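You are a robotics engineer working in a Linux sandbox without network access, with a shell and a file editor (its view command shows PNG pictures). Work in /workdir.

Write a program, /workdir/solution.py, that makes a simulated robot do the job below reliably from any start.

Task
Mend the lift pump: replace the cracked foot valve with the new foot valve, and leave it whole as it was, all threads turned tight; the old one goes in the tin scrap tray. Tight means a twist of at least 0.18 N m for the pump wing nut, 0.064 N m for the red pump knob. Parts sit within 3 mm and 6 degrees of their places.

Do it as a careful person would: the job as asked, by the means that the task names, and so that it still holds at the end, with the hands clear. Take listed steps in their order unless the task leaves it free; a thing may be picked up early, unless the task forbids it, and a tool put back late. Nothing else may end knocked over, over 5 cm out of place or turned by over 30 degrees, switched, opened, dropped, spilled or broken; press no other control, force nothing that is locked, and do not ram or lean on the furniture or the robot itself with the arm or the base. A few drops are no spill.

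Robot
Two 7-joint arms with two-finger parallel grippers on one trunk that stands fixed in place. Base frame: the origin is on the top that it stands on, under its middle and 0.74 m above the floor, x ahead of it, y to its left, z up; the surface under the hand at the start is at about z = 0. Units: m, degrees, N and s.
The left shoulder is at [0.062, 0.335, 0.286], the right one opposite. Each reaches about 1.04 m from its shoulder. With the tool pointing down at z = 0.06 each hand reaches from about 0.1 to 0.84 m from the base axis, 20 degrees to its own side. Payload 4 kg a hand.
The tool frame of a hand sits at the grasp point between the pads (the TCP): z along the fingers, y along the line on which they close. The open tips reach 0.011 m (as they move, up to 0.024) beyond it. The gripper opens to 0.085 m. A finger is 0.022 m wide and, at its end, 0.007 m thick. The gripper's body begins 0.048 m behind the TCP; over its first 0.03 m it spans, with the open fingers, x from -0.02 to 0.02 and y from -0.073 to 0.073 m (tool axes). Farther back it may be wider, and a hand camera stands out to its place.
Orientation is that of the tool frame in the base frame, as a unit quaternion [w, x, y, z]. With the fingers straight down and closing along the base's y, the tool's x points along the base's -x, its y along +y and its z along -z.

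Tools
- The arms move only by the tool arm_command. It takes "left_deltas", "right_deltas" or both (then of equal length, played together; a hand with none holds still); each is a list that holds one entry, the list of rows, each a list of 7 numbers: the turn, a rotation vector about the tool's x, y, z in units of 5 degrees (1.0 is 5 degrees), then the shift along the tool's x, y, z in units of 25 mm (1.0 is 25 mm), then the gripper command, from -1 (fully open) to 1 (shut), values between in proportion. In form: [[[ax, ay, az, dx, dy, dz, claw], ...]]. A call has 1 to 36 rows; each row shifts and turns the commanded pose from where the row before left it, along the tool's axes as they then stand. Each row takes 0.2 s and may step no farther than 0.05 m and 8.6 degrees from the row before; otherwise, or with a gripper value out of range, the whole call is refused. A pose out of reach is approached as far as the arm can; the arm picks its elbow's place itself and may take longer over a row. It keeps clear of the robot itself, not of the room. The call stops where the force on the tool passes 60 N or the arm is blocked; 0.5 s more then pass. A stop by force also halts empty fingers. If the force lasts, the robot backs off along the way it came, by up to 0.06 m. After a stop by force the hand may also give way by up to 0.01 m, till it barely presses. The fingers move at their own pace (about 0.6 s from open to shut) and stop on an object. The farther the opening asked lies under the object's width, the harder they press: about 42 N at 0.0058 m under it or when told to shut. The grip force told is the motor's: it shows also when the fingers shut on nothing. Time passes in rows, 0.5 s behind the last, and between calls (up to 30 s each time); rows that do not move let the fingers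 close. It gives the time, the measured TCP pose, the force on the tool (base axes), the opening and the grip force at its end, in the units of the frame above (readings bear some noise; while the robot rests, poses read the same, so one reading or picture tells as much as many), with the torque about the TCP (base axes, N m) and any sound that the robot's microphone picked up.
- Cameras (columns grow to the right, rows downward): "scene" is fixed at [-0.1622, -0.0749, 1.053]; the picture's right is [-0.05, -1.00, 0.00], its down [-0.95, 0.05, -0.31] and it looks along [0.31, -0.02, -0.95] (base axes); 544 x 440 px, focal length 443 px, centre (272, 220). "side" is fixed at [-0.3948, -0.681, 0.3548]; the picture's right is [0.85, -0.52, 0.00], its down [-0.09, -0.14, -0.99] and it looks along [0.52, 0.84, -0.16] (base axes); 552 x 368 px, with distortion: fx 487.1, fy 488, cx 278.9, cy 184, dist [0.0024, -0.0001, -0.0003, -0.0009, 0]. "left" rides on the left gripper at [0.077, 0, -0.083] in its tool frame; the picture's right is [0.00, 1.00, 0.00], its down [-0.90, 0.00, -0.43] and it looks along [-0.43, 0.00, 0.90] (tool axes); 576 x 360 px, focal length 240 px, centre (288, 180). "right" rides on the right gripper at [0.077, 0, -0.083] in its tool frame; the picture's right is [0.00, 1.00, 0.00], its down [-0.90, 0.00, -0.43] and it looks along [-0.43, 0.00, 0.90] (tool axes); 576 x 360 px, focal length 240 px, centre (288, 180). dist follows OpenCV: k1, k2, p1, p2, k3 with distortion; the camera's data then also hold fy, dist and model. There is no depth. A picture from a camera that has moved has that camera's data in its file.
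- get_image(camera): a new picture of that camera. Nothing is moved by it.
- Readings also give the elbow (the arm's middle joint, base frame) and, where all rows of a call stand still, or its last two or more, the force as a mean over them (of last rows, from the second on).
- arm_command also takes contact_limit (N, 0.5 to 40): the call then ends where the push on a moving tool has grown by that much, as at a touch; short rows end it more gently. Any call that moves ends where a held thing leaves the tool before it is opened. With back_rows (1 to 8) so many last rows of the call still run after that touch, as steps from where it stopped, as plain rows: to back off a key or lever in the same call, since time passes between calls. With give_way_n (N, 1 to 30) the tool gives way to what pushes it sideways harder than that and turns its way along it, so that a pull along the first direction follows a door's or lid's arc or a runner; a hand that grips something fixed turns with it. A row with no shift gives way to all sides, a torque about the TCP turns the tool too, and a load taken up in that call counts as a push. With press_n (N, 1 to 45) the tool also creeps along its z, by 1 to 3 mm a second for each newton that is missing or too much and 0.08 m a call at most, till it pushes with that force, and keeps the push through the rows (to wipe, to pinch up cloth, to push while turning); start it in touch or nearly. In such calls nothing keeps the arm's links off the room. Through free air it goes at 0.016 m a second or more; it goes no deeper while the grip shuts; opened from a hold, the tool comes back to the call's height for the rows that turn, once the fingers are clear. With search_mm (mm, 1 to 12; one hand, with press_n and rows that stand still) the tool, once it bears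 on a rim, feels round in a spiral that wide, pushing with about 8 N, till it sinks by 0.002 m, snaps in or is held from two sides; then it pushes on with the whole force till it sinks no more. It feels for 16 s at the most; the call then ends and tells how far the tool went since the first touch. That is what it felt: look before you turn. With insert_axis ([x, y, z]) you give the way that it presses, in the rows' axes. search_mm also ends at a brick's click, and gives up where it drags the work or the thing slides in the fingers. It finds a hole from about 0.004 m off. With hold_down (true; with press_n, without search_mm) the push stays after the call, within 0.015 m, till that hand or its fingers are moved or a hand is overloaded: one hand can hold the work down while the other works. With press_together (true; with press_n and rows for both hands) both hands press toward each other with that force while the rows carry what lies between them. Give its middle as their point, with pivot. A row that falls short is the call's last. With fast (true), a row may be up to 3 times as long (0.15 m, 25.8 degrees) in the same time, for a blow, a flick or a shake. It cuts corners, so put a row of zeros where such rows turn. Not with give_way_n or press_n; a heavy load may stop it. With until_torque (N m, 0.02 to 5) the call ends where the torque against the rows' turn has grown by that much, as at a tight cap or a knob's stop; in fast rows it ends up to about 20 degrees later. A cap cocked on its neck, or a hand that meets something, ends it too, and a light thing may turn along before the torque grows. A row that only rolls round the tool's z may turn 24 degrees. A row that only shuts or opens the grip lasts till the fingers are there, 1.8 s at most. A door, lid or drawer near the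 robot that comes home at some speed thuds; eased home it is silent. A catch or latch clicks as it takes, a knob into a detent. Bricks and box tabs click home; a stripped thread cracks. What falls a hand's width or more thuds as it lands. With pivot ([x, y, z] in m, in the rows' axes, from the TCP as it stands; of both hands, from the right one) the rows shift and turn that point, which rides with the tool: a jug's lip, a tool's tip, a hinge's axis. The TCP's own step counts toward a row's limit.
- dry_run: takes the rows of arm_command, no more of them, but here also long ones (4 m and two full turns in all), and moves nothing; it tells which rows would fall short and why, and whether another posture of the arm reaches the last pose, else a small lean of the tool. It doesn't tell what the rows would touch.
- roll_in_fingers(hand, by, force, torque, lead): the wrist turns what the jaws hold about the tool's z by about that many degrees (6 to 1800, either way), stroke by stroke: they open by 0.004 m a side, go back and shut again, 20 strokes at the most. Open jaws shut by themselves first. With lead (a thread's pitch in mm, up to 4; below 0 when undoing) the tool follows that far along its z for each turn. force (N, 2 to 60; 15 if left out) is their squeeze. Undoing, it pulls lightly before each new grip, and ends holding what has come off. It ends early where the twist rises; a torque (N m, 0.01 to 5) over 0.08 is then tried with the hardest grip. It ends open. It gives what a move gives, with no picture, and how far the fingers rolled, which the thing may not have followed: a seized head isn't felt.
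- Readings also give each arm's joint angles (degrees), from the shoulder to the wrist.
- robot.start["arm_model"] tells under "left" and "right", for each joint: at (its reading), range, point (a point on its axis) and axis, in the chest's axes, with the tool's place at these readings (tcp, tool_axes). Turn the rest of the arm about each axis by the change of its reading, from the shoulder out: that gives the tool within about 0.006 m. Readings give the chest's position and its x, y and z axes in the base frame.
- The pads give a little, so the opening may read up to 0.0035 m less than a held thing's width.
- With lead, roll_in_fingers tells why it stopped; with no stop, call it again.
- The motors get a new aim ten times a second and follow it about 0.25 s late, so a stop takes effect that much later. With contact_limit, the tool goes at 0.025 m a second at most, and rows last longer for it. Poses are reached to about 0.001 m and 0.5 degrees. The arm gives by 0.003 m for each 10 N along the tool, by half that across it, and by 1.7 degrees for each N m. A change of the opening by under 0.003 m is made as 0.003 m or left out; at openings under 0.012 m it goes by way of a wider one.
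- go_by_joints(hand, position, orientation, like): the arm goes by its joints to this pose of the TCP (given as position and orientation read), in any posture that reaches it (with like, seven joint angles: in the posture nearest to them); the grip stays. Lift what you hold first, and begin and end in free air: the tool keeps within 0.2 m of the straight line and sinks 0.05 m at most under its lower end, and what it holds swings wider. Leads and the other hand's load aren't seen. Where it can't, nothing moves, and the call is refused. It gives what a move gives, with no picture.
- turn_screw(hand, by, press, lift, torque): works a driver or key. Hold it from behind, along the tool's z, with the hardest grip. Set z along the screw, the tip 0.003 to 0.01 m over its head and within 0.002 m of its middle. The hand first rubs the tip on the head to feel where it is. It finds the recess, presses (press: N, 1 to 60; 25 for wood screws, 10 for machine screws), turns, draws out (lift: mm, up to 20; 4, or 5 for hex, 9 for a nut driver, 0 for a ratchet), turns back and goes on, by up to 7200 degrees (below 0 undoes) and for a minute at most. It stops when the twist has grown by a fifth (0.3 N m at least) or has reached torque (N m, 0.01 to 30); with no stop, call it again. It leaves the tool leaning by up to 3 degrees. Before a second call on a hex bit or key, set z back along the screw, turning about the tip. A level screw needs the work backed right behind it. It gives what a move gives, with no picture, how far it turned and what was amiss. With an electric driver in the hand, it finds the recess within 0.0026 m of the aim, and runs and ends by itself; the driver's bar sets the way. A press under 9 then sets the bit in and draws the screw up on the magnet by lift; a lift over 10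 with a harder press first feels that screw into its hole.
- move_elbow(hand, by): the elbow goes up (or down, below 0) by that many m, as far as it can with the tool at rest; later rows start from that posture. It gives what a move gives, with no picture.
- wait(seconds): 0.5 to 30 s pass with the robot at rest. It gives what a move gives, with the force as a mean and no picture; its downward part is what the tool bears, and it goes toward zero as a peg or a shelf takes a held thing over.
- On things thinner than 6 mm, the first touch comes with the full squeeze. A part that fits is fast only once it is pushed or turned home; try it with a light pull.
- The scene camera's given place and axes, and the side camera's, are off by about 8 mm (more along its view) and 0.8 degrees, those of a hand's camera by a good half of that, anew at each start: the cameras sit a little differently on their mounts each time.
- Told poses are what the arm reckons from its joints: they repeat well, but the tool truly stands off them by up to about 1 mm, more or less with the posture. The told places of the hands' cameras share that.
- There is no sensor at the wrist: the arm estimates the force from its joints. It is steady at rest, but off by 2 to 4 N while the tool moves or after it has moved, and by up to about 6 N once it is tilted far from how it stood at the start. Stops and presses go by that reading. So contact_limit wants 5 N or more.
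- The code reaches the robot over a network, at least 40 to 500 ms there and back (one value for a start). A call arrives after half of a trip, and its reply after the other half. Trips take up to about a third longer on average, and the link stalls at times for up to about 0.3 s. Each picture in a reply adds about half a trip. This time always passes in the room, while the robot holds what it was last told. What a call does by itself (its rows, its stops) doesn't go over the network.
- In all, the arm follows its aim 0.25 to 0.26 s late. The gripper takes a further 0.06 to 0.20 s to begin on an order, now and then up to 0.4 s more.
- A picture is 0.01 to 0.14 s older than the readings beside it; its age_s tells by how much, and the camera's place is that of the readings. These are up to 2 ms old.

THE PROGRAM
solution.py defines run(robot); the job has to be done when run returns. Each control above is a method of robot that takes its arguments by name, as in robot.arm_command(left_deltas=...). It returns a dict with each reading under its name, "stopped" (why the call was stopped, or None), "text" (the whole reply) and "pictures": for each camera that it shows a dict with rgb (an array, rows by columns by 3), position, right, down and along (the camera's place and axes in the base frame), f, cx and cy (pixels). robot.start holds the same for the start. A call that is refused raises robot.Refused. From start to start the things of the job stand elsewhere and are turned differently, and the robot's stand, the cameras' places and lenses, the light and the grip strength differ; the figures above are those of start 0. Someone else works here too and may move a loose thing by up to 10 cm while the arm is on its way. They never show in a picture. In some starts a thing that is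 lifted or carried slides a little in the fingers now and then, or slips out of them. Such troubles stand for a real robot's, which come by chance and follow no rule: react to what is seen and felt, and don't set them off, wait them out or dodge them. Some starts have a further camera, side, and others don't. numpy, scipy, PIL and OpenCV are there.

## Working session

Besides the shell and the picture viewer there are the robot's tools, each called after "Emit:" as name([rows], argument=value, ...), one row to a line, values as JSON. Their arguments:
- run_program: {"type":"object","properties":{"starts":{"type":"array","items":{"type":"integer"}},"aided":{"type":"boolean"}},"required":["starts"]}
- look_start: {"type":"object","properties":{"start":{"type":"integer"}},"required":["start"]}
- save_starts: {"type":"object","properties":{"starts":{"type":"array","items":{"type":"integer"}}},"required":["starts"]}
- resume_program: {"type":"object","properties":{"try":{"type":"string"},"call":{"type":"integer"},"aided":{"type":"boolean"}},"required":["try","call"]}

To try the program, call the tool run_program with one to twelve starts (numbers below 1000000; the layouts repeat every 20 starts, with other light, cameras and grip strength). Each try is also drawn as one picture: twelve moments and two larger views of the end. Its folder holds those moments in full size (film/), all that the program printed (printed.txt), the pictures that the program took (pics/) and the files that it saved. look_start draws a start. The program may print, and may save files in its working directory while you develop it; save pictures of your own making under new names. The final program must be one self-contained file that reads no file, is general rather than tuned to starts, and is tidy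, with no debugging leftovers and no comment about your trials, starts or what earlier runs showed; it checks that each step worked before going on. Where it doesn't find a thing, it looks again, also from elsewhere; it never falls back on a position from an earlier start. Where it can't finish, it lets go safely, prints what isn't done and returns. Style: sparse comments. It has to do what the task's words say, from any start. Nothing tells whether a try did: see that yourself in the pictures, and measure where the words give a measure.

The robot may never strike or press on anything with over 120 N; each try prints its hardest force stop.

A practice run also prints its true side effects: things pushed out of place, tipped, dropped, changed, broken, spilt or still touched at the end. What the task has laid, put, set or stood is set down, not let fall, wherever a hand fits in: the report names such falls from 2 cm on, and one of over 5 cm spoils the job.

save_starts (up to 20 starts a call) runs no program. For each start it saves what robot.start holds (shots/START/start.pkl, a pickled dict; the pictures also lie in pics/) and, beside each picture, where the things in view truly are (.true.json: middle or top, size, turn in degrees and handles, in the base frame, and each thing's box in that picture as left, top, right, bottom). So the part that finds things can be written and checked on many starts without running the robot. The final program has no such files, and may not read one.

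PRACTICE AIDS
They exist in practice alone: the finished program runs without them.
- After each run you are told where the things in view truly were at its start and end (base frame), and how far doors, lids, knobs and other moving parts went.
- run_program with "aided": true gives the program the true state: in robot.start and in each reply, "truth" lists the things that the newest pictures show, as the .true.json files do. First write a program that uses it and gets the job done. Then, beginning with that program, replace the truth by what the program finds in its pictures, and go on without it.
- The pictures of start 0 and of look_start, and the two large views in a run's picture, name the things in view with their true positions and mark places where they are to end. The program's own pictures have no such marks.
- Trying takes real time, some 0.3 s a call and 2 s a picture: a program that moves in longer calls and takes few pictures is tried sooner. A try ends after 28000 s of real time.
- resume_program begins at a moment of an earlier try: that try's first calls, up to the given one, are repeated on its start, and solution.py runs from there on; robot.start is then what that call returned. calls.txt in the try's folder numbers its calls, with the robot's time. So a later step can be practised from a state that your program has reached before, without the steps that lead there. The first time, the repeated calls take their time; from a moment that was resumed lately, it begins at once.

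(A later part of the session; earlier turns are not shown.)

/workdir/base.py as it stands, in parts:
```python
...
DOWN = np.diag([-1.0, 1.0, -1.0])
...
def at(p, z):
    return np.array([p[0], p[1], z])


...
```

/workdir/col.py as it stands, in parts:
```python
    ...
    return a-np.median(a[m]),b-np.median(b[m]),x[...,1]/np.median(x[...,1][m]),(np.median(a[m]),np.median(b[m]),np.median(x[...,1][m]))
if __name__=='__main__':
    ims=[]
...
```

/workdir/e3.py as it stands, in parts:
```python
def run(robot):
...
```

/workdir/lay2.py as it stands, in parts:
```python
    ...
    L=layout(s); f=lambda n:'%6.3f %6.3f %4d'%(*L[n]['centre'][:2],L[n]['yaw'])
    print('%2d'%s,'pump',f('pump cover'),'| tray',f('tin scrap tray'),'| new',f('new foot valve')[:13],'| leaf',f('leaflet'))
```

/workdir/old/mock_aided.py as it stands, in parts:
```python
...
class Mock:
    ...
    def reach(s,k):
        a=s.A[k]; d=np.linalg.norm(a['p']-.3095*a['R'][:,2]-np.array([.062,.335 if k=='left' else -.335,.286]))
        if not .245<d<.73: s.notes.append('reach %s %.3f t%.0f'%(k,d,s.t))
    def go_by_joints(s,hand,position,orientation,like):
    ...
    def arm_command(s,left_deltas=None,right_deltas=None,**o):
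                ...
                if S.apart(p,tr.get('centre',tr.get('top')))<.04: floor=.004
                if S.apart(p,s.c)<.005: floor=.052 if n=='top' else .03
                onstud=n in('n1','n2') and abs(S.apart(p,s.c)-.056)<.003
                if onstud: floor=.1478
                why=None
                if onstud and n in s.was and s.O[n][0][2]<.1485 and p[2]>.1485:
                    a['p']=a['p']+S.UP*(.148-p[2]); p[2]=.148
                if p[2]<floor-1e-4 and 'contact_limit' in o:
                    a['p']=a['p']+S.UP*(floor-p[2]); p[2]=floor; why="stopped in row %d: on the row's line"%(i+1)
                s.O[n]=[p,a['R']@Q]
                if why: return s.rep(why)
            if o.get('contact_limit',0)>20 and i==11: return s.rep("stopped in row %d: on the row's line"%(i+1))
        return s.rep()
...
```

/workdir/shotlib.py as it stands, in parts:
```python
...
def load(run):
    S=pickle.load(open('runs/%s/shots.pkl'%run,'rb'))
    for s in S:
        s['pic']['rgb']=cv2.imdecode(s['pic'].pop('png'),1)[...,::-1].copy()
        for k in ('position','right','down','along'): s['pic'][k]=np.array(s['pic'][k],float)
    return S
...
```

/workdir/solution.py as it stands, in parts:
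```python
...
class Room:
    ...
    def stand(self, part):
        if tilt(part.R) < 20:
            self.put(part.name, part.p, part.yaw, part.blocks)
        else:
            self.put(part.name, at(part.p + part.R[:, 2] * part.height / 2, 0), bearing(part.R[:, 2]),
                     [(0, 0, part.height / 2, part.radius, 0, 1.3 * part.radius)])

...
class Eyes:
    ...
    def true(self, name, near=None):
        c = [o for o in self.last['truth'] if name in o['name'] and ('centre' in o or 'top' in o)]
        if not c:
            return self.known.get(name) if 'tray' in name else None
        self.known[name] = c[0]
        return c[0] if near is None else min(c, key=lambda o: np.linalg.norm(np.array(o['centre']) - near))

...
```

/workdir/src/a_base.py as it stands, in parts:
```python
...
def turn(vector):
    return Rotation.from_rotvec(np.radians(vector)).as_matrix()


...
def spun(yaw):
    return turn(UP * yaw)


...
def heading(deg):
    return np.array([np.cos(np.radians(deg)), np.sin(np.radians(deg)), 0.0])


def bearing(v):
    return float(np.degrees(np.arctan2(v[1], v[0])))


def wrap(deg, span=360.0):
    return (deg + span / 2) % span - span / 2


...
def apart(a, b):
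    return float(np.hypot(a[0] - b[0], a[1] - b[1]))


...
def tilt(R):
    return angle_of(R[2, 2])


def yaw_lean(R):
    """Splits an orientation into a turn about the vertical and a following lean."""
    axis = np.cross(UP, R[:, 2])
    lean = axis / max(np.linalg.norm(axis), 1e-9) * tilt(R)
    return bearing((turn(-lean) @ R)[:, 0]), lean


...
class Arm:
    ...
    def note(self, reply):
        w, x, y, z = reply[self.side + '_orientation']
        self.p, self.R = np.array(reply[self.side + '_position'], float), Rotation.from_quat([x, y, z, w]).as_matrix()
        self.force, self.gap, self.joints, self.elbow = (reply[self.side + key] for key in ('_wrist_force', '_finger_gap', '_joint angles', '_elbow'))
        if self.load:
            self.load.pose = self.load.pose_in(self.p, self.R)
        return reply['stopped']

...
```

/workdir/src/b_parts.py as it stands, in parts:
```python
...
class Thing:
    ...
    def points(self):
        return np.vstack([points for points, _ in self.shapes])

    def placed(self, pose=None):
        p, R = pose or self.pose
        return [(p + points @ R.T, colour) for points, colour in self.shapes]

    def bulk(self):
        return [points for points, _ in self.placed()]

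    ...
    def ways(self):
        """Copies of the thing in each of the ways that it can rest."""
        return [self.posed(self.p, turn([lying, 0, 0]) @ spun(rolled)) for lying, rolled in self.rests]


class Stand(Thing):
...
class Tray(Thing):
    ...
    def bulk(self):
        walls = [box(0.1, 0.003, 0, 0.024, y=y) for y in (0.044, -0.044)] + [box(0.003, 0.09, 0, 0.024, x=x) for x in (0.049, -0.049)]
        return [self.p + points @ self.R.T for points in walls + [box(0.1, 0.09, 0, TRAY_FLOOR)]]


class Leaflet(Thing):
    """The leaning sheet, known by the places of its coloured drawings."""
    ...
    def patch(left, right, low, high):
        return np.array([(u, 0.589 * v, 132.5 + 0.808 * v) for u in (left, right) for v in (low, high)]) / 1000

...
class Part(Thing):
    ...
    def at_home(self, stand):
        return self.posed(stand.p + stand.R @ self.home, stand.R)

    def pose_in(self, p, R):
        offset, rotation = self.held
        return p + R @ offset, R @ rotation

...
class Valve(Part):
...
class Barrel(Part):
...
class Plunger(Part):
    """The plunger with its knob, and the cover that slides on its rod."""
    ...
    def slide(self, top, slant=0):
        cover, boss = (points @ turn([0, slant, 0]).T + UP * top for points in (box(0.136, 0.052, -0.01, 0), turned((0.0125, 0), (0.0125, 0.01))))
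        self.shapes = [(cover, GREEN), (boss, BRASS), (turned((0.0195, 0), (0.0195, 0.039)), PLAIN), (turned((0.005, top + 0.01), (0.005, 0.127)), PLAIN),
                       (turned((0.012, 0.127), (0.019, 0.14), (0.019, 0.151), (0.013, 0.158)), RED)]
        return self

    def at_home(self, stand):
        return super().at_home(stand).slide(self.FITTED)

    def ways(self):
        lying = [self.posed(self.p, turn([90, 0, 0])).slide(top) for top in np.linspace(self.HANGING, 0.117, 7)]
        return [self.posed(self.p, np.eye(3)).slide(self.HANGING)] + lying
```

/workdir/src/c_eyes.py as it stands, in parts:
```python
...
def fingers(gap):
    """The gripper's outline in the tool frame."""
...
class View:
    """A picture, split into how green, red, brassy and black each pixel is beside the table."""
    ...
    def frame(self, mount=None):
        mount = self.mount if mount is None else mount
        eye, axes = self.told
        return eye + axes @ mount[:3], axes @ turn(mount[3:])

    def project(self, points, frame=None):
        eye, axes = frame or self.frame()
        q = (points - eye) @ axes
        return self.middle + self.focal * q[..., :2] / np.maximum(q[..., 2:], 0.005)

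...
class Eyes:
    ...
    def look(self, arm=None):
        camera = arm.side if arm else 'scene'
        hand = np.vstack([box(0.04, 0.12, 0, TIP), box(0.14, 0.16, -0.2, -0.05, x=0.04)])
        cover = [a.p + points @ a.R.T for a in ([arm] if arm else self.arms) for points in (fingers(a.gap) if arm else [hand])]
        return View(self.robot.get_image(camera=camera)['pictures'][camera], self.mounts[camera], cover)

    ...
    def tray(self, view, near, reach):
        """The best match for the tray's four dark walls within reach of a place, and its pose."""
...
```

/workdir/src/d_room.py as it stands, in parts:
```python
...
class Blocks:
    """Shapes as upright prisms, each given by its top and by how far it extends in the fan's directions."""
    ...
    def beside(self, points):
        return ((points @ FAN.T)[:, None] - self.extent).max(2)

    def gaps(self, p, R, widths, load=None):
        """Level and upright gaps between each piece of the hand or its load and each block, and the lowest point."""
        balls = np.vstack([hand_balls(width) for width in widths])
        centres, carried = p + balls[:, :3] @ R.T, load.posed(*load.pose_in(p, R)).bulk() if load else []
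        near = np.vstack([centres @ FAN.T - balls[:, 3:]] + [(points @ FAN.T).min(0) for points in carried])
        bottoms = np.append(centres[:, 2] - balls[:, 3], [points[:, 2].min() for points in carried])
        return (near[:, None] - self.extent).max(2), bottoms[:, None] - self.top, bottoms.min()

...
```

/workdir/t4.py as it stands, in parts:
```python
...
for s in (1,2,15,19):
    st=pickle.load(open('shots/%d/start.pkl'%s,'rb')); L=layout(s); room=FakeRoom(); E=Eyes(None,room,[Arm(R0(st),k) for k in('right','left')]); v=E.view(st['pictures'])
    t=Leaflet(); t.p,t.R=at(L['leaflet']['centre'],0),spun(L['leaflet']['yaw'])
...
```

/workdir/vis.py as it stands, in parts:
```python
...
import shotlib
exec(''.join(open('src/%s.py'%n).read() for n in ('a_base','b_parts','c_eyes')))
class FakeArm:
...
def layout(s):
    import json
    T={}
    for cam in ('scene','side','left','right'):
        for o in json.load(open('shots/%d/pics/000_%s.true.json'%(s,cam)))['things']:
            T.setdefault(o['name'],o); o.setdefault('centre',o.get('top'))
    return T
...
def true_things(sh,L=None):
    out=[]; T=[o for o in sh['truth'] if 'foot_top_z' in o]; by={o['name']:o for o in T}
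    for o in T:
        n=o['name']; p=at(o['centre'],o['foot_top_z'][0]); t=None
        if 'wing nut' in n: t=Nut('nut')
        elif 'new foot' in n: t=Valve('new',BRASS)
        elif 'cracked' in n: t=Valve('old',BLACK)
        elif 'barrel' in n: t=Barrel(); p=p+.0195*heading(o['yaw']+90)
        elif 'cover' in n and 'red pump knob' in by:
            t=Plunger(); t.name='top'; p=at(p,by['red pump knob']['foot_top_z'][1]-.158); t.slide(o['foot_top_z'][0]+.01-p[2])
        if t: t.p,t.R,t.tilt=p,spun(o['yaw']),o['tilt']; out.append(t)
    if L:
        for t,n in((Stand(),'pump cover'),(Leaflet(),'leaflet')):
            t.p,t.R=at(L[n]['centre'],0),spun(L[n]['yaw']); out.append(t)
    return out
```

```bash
            return True
        arm.go(at(arm.aim, z))
        return False

    def unscrew(self, nut):
        """Spins the nut almost off with the fingertips; the last part turn is made with its hub in the grip."""
        arm, yaw = self.use(self.worker), self.facing(nut)
        for _ in range(14):
            by = max(THREAD - 20 - nut.undone, 200)
            by -= (nut.yaw + by - yaw + 45) % 180
            stop = self.finger(nut, 1)
            why = arm.follow([stop(a) for a in np.linspace(-53, by, int(by / 22) + 4)[1:]])
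            arm.go(arm.aim + UP * 0.025)
            self.turned_by(nut, by * arm.rows_done / (int(by / 22) + 3) if why else by)
            p = nut.p + UP * (nut.tips + TIP)
            arm.go(p + UP * 0.03, upright(yaw - 45), nut.opening)
            arm.settle()
            if not self.examine(arm, nut):
                nut.undone = None
                raise Retry('the %s is not on its stud' % nut.name)
            wings = wrap(nut.yaw - yaw, 180)
            if -62 < wings < 0:
                nut.p = at((nut.p + self.home(nut)) / 2, nut.p[2])
                self.grip(arm, nut, nut.p + UP * (nut.tips + TIP), upright(yaw + wings))
                arm.go(R=upright(yaw + 42))
                if self.pull(arm):
                    nut.undone = None
                    self.lift(arm)
                    return arm
                self.release(arm, nut.p[2])
        raise Failed('the %s does not come off' % nut.name)

    def take_off(self, part):
        self.park(self.unscrew(part) if getattr(part, 'undone', None) is not None else self.take(part))

    def scrap(self):
        old, tray = self.old, self.tray
        tools = [upright(yaw, lean) for yaw in range(0, 360, 15) for lean in (0, 10, -10, 20, -20)]
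        if not tray.seen:
            self.find_tray()
        carrier = self.best(self.arms, [(at(tray.p, 0.012) - TIP * R[:, 2], R, 0) for R in tools], old.opening, [tray])[0]
        old.grips = range(45, 360, 90) if old.seen and apart(old.p, self.stand.p) < 0.01 else Valve.grips
        arm = self.take(old, [carrier] if old.seen and carrier.reaches(old.p, upright(bearing(old.p - carrier.shoulder) + 180)) else None)
        if arm is not carrier:
            self.worker, worker = carrier, self.worker
            try:
                self.park(arm)
            finally:
                self.worker = worker
            raise Retry('the cracked valve is handed over')
        for _ in range(3):
            p, R = self.carry(arm, [(*self.resting(old, at(tray.p, TRAY_FLOOR), R @ old.held[1]), 0) for R in tools], 0.1, [tray])
            score, pose = self.eyes.tray(self.check_grip(arm), tray.p, 0.13)
            if score < TRAY_SCORE:
                break
            tray.pose = pose
            if apart(tray.p, p) < 0.02:
                if self.lower(arm, at(tray.p, p[2]), R, 0.04) > 0.009:
                    break
                self.release(arm, TRAY_FLOOR)
                if not self.examine(arm, old):
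                    self.hunt(old)
                if np.abs((old.p - tray.p) @ tray.R)[:2].max() < 0.04:
                    return
                break
        tray.seen = False
        raise Retry('the cracked valve is not in the tray')

    def insert(self, arm, p, R, start, slack=0.0015):
        """Lowers the held part into its place, and feels for that if it catches on a rim."""
        if self.lower(arm, p, R, start) < slack:
            return True
        felt = arm.follow([(arm.aim, arm.aim_R, arm.width)] * 2, press_n=8, search_mm=4) or ''
        return 'it sank' in felt or arm.load.p[2] < p[2] + slack

    def seat(self, part):
        """Puts the new valve or the barrel on the pump's plate."""
        arm, home = self.fetch(part), self.home(part)
        if part is self.new:
            turns, above = [upright(self.stand.yaw + yaw, 0) @ spun(0) for yaw in range(45, 360, 90)], 0.014
            turns = [spun(yaw_lean(R @ DOWN)[0] - yaw_lean(arm.R @ DOWN)[0] + part.yaw) for R in turns]
        else:
            turns, above = [self.stand.R], 0.032
        p, R = self.carry(arm, [(home, R, 0) for R in turns], above + 0.012, [self.new])
        self.check_grip(arm)
        if not self.insert(arm, p, R, above) or part.p[2] > SEAT_Z + 0.007:
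            raise Retry('the %s does not go home' % part.name)
        self.release(arm, SEAT_Z)
        if not self.examine(arm, part) or apart(part.p, home) > 0.003 or (part is self.barrel and abs(wrap(part.yaw - self.stand.yaw)) > 3.5):
            raise Retry('the %s is not in its place' % part.name)

    def cover_is_down(self, arm):
        p, views = at(self.stand.p, self.plunger.p[2]), [self.eyes.look(arm)]
        states = [self.plunger.posed(p, self.stand.R).slide(COVER_Z + high - p[2], slant) for high, slant in ((0, 0), (0.018, 0), (0.009, 9), (0.009, -9))]
        score, found = self.eyes.best(states, views)
        return score > SURE and found is states[0]

    def close(self):
        """Leads the piston into the barrel and the cover over the studs."""
        plunger, home = self.plunger, self.home(self.plunger)
        arm = self.fetch(plunger)
        _, R = self.carry(arm, [(home, self.stand.R, 0), (home, self.stand.R @ spun(180), 2)], 0.088, [self.barrel, self.new])
        self.check_grip(arm)
        for nudge in (0, 0, 1.2, -1.2, 2.4, -2.4):
            if not self.insert(arm, at(home, 0.085), R @ spun(nudge), max(plunger.p[2] - 0.095, 0.03), 0.003) or plunger.p[2] > 0.115:
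                break
            if plunger.p[2] > 0.088:
                self.lower(arm, at(home, 0.085), R @ spun(nudge), plunger.p[2] - 0.085, 10)
            if self.cover_is_down(arm):
                if self.lower(arm, home, plunger.R, 0.014, 10) > 0.008:
                    break
                plunger.slide(Plunger.FITTED)
                self.release(arm, PISTON_Z)
                if self.examine(arm, plunger) and apart(plunger.p, home) < 0.003 and abs(wrap(plunger.yaw - self.stand.yaw, 180)) < 3:
                    return
                break
            arm.go(arm.aim + UP * (0.116 - plunger.p[2]), step=0.02)
            self.check_grip(arm)
        raise Retry('the cover does not go home')

    def start_thread(self, nut):
        arm, yaw, p = self.fetch(nut), self.facing(nut), self.home(nut) + UP * PITCH * THREAD / 360
        self.carry(arm, [(p, spun(yaw + 20 - yaw_lean(arm.R @ DOWN)[0] + nut.yaw), 0)], 0.024)
        R = spun(nut.yaw)
        for _ in range(2):
            self.check_grip(arm)
            if self.insert(arm, p, R, 0.01, 0.001):
                tool, tool_R = nut.tool_for(nut.p - UP * 0.0005, spun(-70) @ nut.R)
                arm.go(arm.aim + tool - arm.p, tool_R)
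                if not self.pull(arm):
                    nut.undone = THREAD - 70
                    self.release(arm, p[2])
                    self.examine(arm, nut)
                    return
            arm.go(arm.aim + UP * 0.02)
            arm.go(R=nut.tool_for(p, R)[1])
        raise Retry('the %s does not take the thread' % nut.name)

    def fasten(self, nut):
        """Spins the nut down with the fingertips, then pushes on its wing until that bears hard."""
        if nut.undone is None:
            self.start_thread(nut)
        arm, seat = self.use(self.worker), -nut.undone
        stop = self.finger(nut, -1)
        run = np.arange(53, seat + 100, -22.5)
        if len(run) > 1:
            arm.follow([stop(a) for a in run[1:]], contact_limit=14)
        by, push = run[arm.rows_done] if len(run) > 1 else 53, 0
        while push < PUSH and by > seat - 400:
            by -= 20 if push < 6 else 10 if push < 17 else 5
            arm.follow([stop(by)] * 2)
            push = arm.force @ heading(nut.yaw - 53 + by)
        arm.follow([stop(by + 25), stop(by + 45), (stop(by + 45)[0] + UP * 0.04, arm.aim_R, 0.0)])
        arm.settle()
        self.turned_by(nut, by)
        if push < PUSH or by > seat + 200:
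            self.examine(arm, nut)
            self.take_off(nut)
            raise Retry('the %s did not come tight on the cover' % nut.name)

    def attempt(self, step, *args):
        for tried in range(8):
            try:
                if tried:
                    self.recover()
                return step(*args)
            except (Retry, self.robot.Refused) as why:
                print('Trying again:', why)
        raise Failed('it went wrong too often')

    def give_up(self):
        for step, *args in [(self.recover,)] * 2 + [(self.withdraw, arm) for arm in self.arms]:
            try:
                step(*args)
            except (Failed, self.robot.Refused) as why:
                print('While letting go:', why)

    def run(self):
        steps = [('find the pump, the new valve and the tray', self.survey),
                 *[('take off the ' + part.name, self.take_off, part) for part in (*self.nuts, self.plunger, self.barrel)],
                 ('put the cracked valve in the tray', self.scrap),
                 *[('put in the ' + part.name, self.seat, part) for part in (self.new, self.barrel)],
                 ('put on the plunger and cover', self.close),
                 *[('tighten the ' + nut.name, self.fasten, nut) for nut in self.nuts],
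                 ('take the hand away', lambda: self.withdraw(self.active))]
        for k, (_, *step) in enumerate(steps):
            try:
                self.attempt(*step)
            except Failed as why:
                print('Stopped, as %s. Not done: %s.' % (why, '; '.join(name for name, *_ in steps[k:])))
                return self.give_up()
        print('The pump is mended.')


def run(robot):
    Job(robot).run()
E
cat src/[a-e]_*.py | wc
```

```text
   1303    7910   64040
```

```bash
cd /workdir && cat > mock.py <<'E'
import sys, json, pickle, numpy as np, io, contextlib, time, traceback, types, cv2
from scipy.spatial.transform import Rotation as Rot
S=types.ModuleType('S'); exec(compile(''.join(open('src/%s.py'%n).read() for n in('a_base','b_parts','c_eyes','d_room','e_job')),'v/sol.py','exec'),S.__dict__)
open('v/sol.py','w').write(''.join(open('src/%s.py'%n).read() for n in('a_base','b_parts','c_eyes','d_room','e_job')))
def layout(s):
    T={}
    for cam in ('scene','side','left','right'):
        for o in json.load(open('shots/%d/pics/000_%s.true.json'%(s,cam)))['things']:
            T.setdefault(o['name'],o); o.setdefault('centre',o.get('top'))
    return T
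COL=[(50,105,70),(125,45,40),(170,125,45),(22,22,22),(130,123,108),(70,68,64),(215,210,190)]
class Refused(Exception): pass
class Mock:
    Refused=Refused
    def __init__(s,n,trouble=''):
        s.start=pickle.load(open('shots/%d/start.pkl'%(n%20),'rb')); L=layout(n%20); s.t=0; s.notes=[]; s.pics=s.calls=0; s.rng=np.random.default_rng(n); s.trouble=trouble; s.ev=[]
        s.A={k:dict(p=np.array(s.start[k+'_position']),R=S.DOWN.copy(),w=.085,gap=.085,hold=None,F=np.zeros(3)) for k in('left','right')}
        s.stand,s.tray,s.leaf=S.Stand(),S.Tray(),S.Leaflet()
        for t,nm in((s.stand,'pump cover'),(s.tray,'tin scrap tray'),(s.leaf,'leaflet')): t.pose=S.at(L[nm]['centre'],0),S.spun(L[nm]['yaw'])
        s.O=[t.at_home(s.stand) for t in(S.Nut('n1',.056),S.Nut('n2',-.056),S.Plunger(),S.Barrel(),S.Valve('old',S.BLACK),S.Valve('new',S.BRASS))]
        s.O[5].p=S.at(L['new foot valve']['centre'],0); s.mount={k:s.rng.normal(0,1,6)*[.003,.003,.008,.3,.3,.3] for k in('scene','left','right')}
        s.grips=0; s.drop=s.rng.integers(1,13) if 'd' in trouble else 0; s.move=s.rng.integers(5,12) if 'm' in trouble else 0; s.fuse=None
        s.start.update(s.rep())
    def note(s,t):
        if not any(n.split(' t')[0]==t for n in s.notes): s.notes.append(t+' t%.0f'%s.t)
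    def rep(s,why=None):
        r=dict(stopped=why,time_s=s.t,text=''); s.calls+=1
        for k,a in s.A.items():
            x,y,z,w=Rot.from_matrix(a['R']).as_quat(); sg=1 if k=='right' else -1
            j7=S.wrap(180+sg*(S.yaw_lean(a['R']@S.DOWN)[0]-S.bearing(a['p']-np.array([.062,-.335*sg,0]))))
            r.update({k+'_position':list(a['p']),k+'_orientation':[w,x,y,z],k+'_wrist_force':list(a['F']),k+'_finger_gap':a['gap'],k+'_joint angles':[0]*6+[j7],k+'_elbow':[0,0,1]})
        return r
    def reach(s,k):
        a=s.A[k]; d=np.linalg.norm(a['p']-.3095*a['R'][:,2]-np.array([.062,.335 if k=='left' else -.335,.286]))
        if not .243<d<.73: s.note('reach %s'%k)
    def hit(s,k):
        a=s.A[k]; tip=a['p']+a['R'][:,2]*.024
        for t in [s.stand,s.tray,s.leaf,*s.O,None]:
            if t is not None and (t is a['hold'] or (isinstance(t,S.Part) and S.apart(t.p+t.R[:,2]*t.waist,tip)<.035) or (t is s.stand and S.apart(t.p,tip)<.1) or (t is s.O[2] and S.apart(t.p,tip)<.1)): continue
            B=S.Blocks(t.bulk() if t else S.BODY); lv,ab,_=B.gaps(a['p'],a['R'],[a['gap']],a['hold'])
            if np.maximum(lv,ab).min()<-.006: s.note('hit %s %s'%(k[0],t.name if t else 'body'))
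    def go_by_joints(s,hand,position,orientation,like):
        w,x,y,z=orientation; a=s.A[hand]; a.update(p=np.array(position),R=Rot.from_quat([x,y,z,w]).as_matrix()); s.t+=3.5; s.reach(hand); s.hit(hand)
        if a['hold']: a['hold'].pose=a['hold'].pose_in(a['p'],a['R'])
        return s.rep()
    def wait(s,seconds): s.t+=seconds; return s.rep()
    def dry_run(s,**k): s.calls+=1; return {}
    def get_image(s,camera):
        s.pics+=1; pic=dict(s.start['pictures'][camera])
        if camera!='scene':
            a=s.A[camera]; al=np.array([-.43,0,.903]); pic.update(position=a['p']+a['R']@[.077,0,-.083],right=a['R'][:,1],down=a['R']@np.cross(al,[0,1,0]),along=a['R']@al)
        v=S.View.__new__(S.View); v.focal=np.array([pic['f']]*2); v.middle=np.array([pic['cx'],pic['cy']]); v.mount=s.mount[camera]
        v.told=np.array(pic['position'],float),np.array([pic[k] for k in('right','down','along')],float).T
        h,w=pic['rgb'].shape[:2]; im=np.empty((h*2,w*2,3),np.uint8); im[:]=(175,165,140); tb=s.tray.bulk(); eye,ax=v.frame()
        sh=[(s.leaf.p+s.leaf.patch(-210,210,-165,165)@s.leaf.R.T,6)]+s.leaf.placed()[:-1]+sorted([(tb[4],4)]+[(q,5) for q in tb[:4]]+[x for t in[s.stand,*s.O] for x in t.placed()],key=lambda x:x[0][:,2].max())
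        if camera!='scene': sh+=[(a['p']+q@a['R'].T,3) for q in S.fingers(a['gap'])]
        for q,c in sh:
            if ((q-eye)@ax[:,2]).max()>.01: cv2.fillConvexPoly(im,cv2.convexHull(np.round(np.clip(v.project(q)*2-.5,-3e4,3e4)*8).astype(np.int32)),COL[c],cv2.LINE_8,3)
        pic['rgb']=s.last=cv2.resize(im,(w,h),interpolation=cv2.INTER_AREA); return dict(pictures={camera:pic})
    def floor(s,o):
        if o.name[0]=='n' and o.name!='new':
            for x in(.056,-.056):
                d=S.apart(o.p,s.stand.p+x*s.stand.R[:,0])
                if d<.008 and o.p[2]>.14: return .148 if d<.0012 else .15
        if S.apart(o.p,s.stand.p)<.008: return (.052 if o.name=='plunger' else .03) if S.apart(o.p,s.stand.p)<.002 else (.12 if o.name=='plunger' else .034)
        q=np.abs((o.p-s.stand.p)@s.stand.R); 
        if q[0]<.1 and q[1]<.06: return .03 if q[0]<.07 and q[1]<.035 else .018
        return .004 if S.apart(o.p,s.tray.p)<.04 else 0
    def rest(s,o,R=None):
        if R is None: R=S.spun(o.yaw) if S.tilt(o.R)<40 else S.spun(S.bearing(o.R[:,2])+90)@S.turn([{'n1':117,'n2':117,'old':112,'new':112}.get(o.name,90),0,0])@S.spun(60 if o.name=='barrel' else 0)
        o.R=R; o.p=S.at(o.p,s.floor(o)-(o.points@R[2]).min()); o.held=None
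    def free(s,o,r):
        for _ in range(200):
            p=o.p+r*S.heading(s.rng.uniform(0,360))*s.rng.uniform(.5,1); r*=1.01
            if S.Blocks(S.BODY+[q for t in[s.stand,s.tray,s.leaf,*s.O] if t is not o for q in t.bulk()]).beside(p[None]).min()>(.13 if o.name in('plunger','barrel') else .06 if o is s.tray else .03) and p[0]>.03: return p
        return o.p
    def arm_command(s,left_deltas=None,right_deltas=None,**o):
        k='left' if left_deltas else 'right'; rows=(left_deltas or right_deltas)[0]; a=s.A[k]; s.t+=.7
        assert 1<=len(rows)<=36
        if 'search_mm' in o:
            h=a['hold']; tg=min([s.stand.p+x*s.stand.R[:,0] for x in(0,.056,-.056)],key=lambda p:S.apart(p,h.p)); s.t+=5; s.ev.append('search')
            if S.apart(tg,h.p)>.0045: return s.rep()
            p=h.p; h.p=S.at(tg,p[2]); h.p[2]=max(s.floor(h),p[2]-.04); a['p']=a['p']+h.p-p; return s.rep('stopped in row 2: it sank and bears again')
        for i,r in enumerate(rows):
            rv=np.array(r[:3])*5; d=np.array(r[3:6])*.025
            assert np.linalg.norm(d)<=.05 and abs(r[6])<=1 and np.linalg.norm(rv)<=8.6,r
            s.t+=max(.2,np.linalg.norm(d)/.025 if 'contact_limit' in o else 0); R0=a['R']; t0=a['p']+R0[:,2]*.024
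            a['p']=a.pop('cmd',a['p'])+a['R']@d; a['R']=a['R']@S.turn(rv); a['w']=(1-r[6])*.085/2; s.reach(k); s.hit(k); tip=a['p']+a['R'][:,2]*.024; a['F']=np.zeros(3)
            if a['hold'] and a['w']>a['gap']:
                h=a['hold']; a['hold']=None; z=h.p[2]+(h.points@h.R[2]).min()
                if getattr(h,'undone',None) is None: s.rest(h)
                h.held=None
                if z-h.p[2]>.006: s.note('fell %s'%h.name)
                if h.name=='plunger' and h.p[2]>.04: h.slide(.09)
                s.fuse=None
            if not a['hold']:
                for h in s.O:
                    wd=h.width if h.stands else .038 if h.name in('n1','n2') else h.width
                    if a['w']<wd<a['gap'] and (np.linalg.norm(h.p+S.UP*h.tips-tip)<.008 if h.stands else min(np.linalg.norm(h.p+h.R[:,2]*z-tip) for z in(h.waist,h.points[:,2].max()-h.waist))<.008+h.width/4):
                        if getattr(h,'undone',None) is None: h.p=h.p+a['R'][:,1]*((tip-h.p-h.R[:,2]*(h.tips if h.stands else h.waist))@a['R'][:,1])
                        h.held=a['R'].T@(h.p-a['p']),a['R'].T@h.R; a['hold']=h; a['gap']=wd; s.t+=.5; s.grips+=1; s.fuse=s.rng.integers(4,14) if s.grips==s.drop else None; break
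                else: a['gap']=a['w']
                if s.move==s.grips and not a['hold'] and a['p'][2]>.12:
                    c=[h for h in(s.tray,*s.O) if h.p[2]<.002 and not(h is s.tray and s.O[4].p[2]<.01)]; h=c[s.rng.integers(len(c))]; h.p=S.at(s.free(h,.1),0); h.R=S.spun(s.rng.uniform(-30,30))@h.R; s.move=-1; s.ev.append('moved '+h.name)
                for h in s.O[:2]:
                    if h.undone is not None and a['w']<.002 and .018<S.apart(tip,h.p)<.029 and tip[2]<h.p[2]+.02:
                        da=S.wrap(S.bearing(tip-h.p)-S.bearing(t0-h.p)); gap=(np.sign(da)*(h.yaw-S.bearing(tip-h.p))+40)%180-40
                        if gap<33 and abs(da)>.5: h.R=S.spun(np.sign(da)*(33-gap))@h.R; h.undone+=np.sign(da)*(33-gap); h.p=S.at(h.p,.142+max(h.undone,0)/360e3)
                        if gap<34 and h.undone<12: a['F']=S.heading(S.bearing(tip-h.p)+90)*(12-h.undone)*.7
            h=a['hold']
            if h:
                p,R=h.pose_in(a['p'],a['R']); why=None
                if h.name=='plunger' and S.tilt(R)<30: h.slide(max(.049,.142-p[2]) if S.apart(p,s.stand.p)<.01 else .049)
                if h.name in('n1','n2'):
                    da=S.wrap(S.yaw_lean(R)[0]-h.yaw)
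                    if h.undone is not None:
                        h.undone+=da
                        if h.undone>2160: h.undone=None
                        else: a['cmd']=a['p']; a['p']=a['p']+S.UP*(h.p[2]-p[2]); p[2]=h.p[2]
                    elif da<-1 and .14<p[2]<.1487: h.undone=2160+da
                h.pose=p,R; low=p[2]+(h.points@R[2]).min(); f=s.floor(h)
                if low<f-1e-4 and 'contact_limit' in o:
                    a['p']=a['p']+S.UP*(f-low); h.p=p+S.UP*(f-low); return s.rep("stopped in row %d: on the row's line"%(i+1))
                if low<f-.004: s.note('rammed %s'%h.name)
                if low>f+.015 and getattr(h,'undone',None) is None:
                    if 's' in s.trouble and s.rng.random()<.02:
                        T=S.turn([0,s.rng.normal(0,3),0]); c=np.array([0,0,.017]); h.held=c+T@(h.held[0]-c)+[s.rng.normal(0,.002),0,s.rng.uniform(0,.003)],T@h.held[1]; s.ev.append('slid')
                    if s.fuse is not None:
                        s.fuse-=1
                        if s.fuse<0:
                            s.fuse=None; a['hold']=None; a['gap']=0; h.p=s.free(h,.06); w=h.ways(); w=w[s.rng.integers(len(w))]; h.shapes=w.shapes; s.rest(h,S.spun(s.rng.uniform(0,360))@w.R); s.ev.append('drop %s %d'%(h.name,S.tilt(h.R)))
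                            return s.rep('stopped in row %d: the held thing left the tool'%(i+1))
        return s.rep()
    def verdict(s):
        bad=[o.name for o in s.O[:4]+[s.O[5]] if np.linalg.norm(o.p-o.at_home(s.stand).p)>.003 and not(o.name in('n1','n2') and abs(S.apart(o.p,s.stand.p)-.056)<.003)]
        bad+=[o.name+' loose' for o in s.O[:2] if o.undone is None or o.undone>-8]+(['old'] if S.apart(s.O[4].p,s.tray.p)>.035 else [])
        return 'OK' if not bad else str(bad)
def one(a):
    n,tr,verbose=a; cv2.setNumThreads(1); m=Mock(n,tr); out=io.StringIO(); t=time.time()
    try:
        with contextlib.redirect_stdout(sys.stdout if verbose else out): S.run(m)
    except Exception as e: out.write(''.join(traceback.format_exc().splitlines(True)[-7:]))
    if verbose: cv2.imwrite('v/a.png',m.last[...,::-1])
    print(n,m.verdict(),'t%.0f'%m.t,'p%d c%d g%d'%(m.pics,m.calls,m.grips),'%.0fs'%(time.time()-t),m.notes[:4] or '',[e for e in m.ev if e not in('slid','search')] or '',out.getvalue().replace('The pump is mended.\n','').replace('Trying again: ','').replace('\n',' | ')[:520].split('Not done')[0],flush=True)
if __name__=='__main__':
    from multiprocessing import Pool
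    ns=list(eval(sys.argv[1])); tr=sys.argv[2] if len(sys.argv)>2 else ''
    with Pool(2) as P: P.map(one,[(n,tr,len(ns)==1) for n in ns],1)
E
export OMP_NUM_THREADS=1 OPENBLAS_NUM_THREADS=1; time python3 mock.py "[0,3]"
```

```text
3 ['n1', 'new', 'n1 loose', 'n2 loose', 'old'] t100 p5 c50 g1 3s  ['moved new'] the way was blocked: the arm falls short | the first wing nut did not come up: the arm falls short | the first wing nut did not come up: the arm falls short | the first wing nut did not come up: the arm falls short | the first wing nut did not come up: the arm falls short | the first wing nut did not come up: the arm falls short | the first wing nut did not come up: the arm falls short | the first wing nut did not come up: the arm falls short | Stopped, as it went wrong too often. 
0 ['n1', 'n2', 'new', 'n1 loose', 'n2 loose', 'old'] t147 p8 c71 g2 3s  ['moved scrap tray'] the way was blocked: the arm falls short | the second wing nut did not come up: the arm falls short | the second wing nut did not come up: the arm falls short | the second wing nut did not come up: the arm falls short | the second wing nut did not come up: the arm falls short | the second wing nut did not come up: the arm falls short | the second wing nut did not come up: the arm falls short | the second wing nut did not come up: the arm falls short | Stopped, as it went wrong too often. 
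real	0m3.180s
user	0m5.305s
sys	0m0.278s
```

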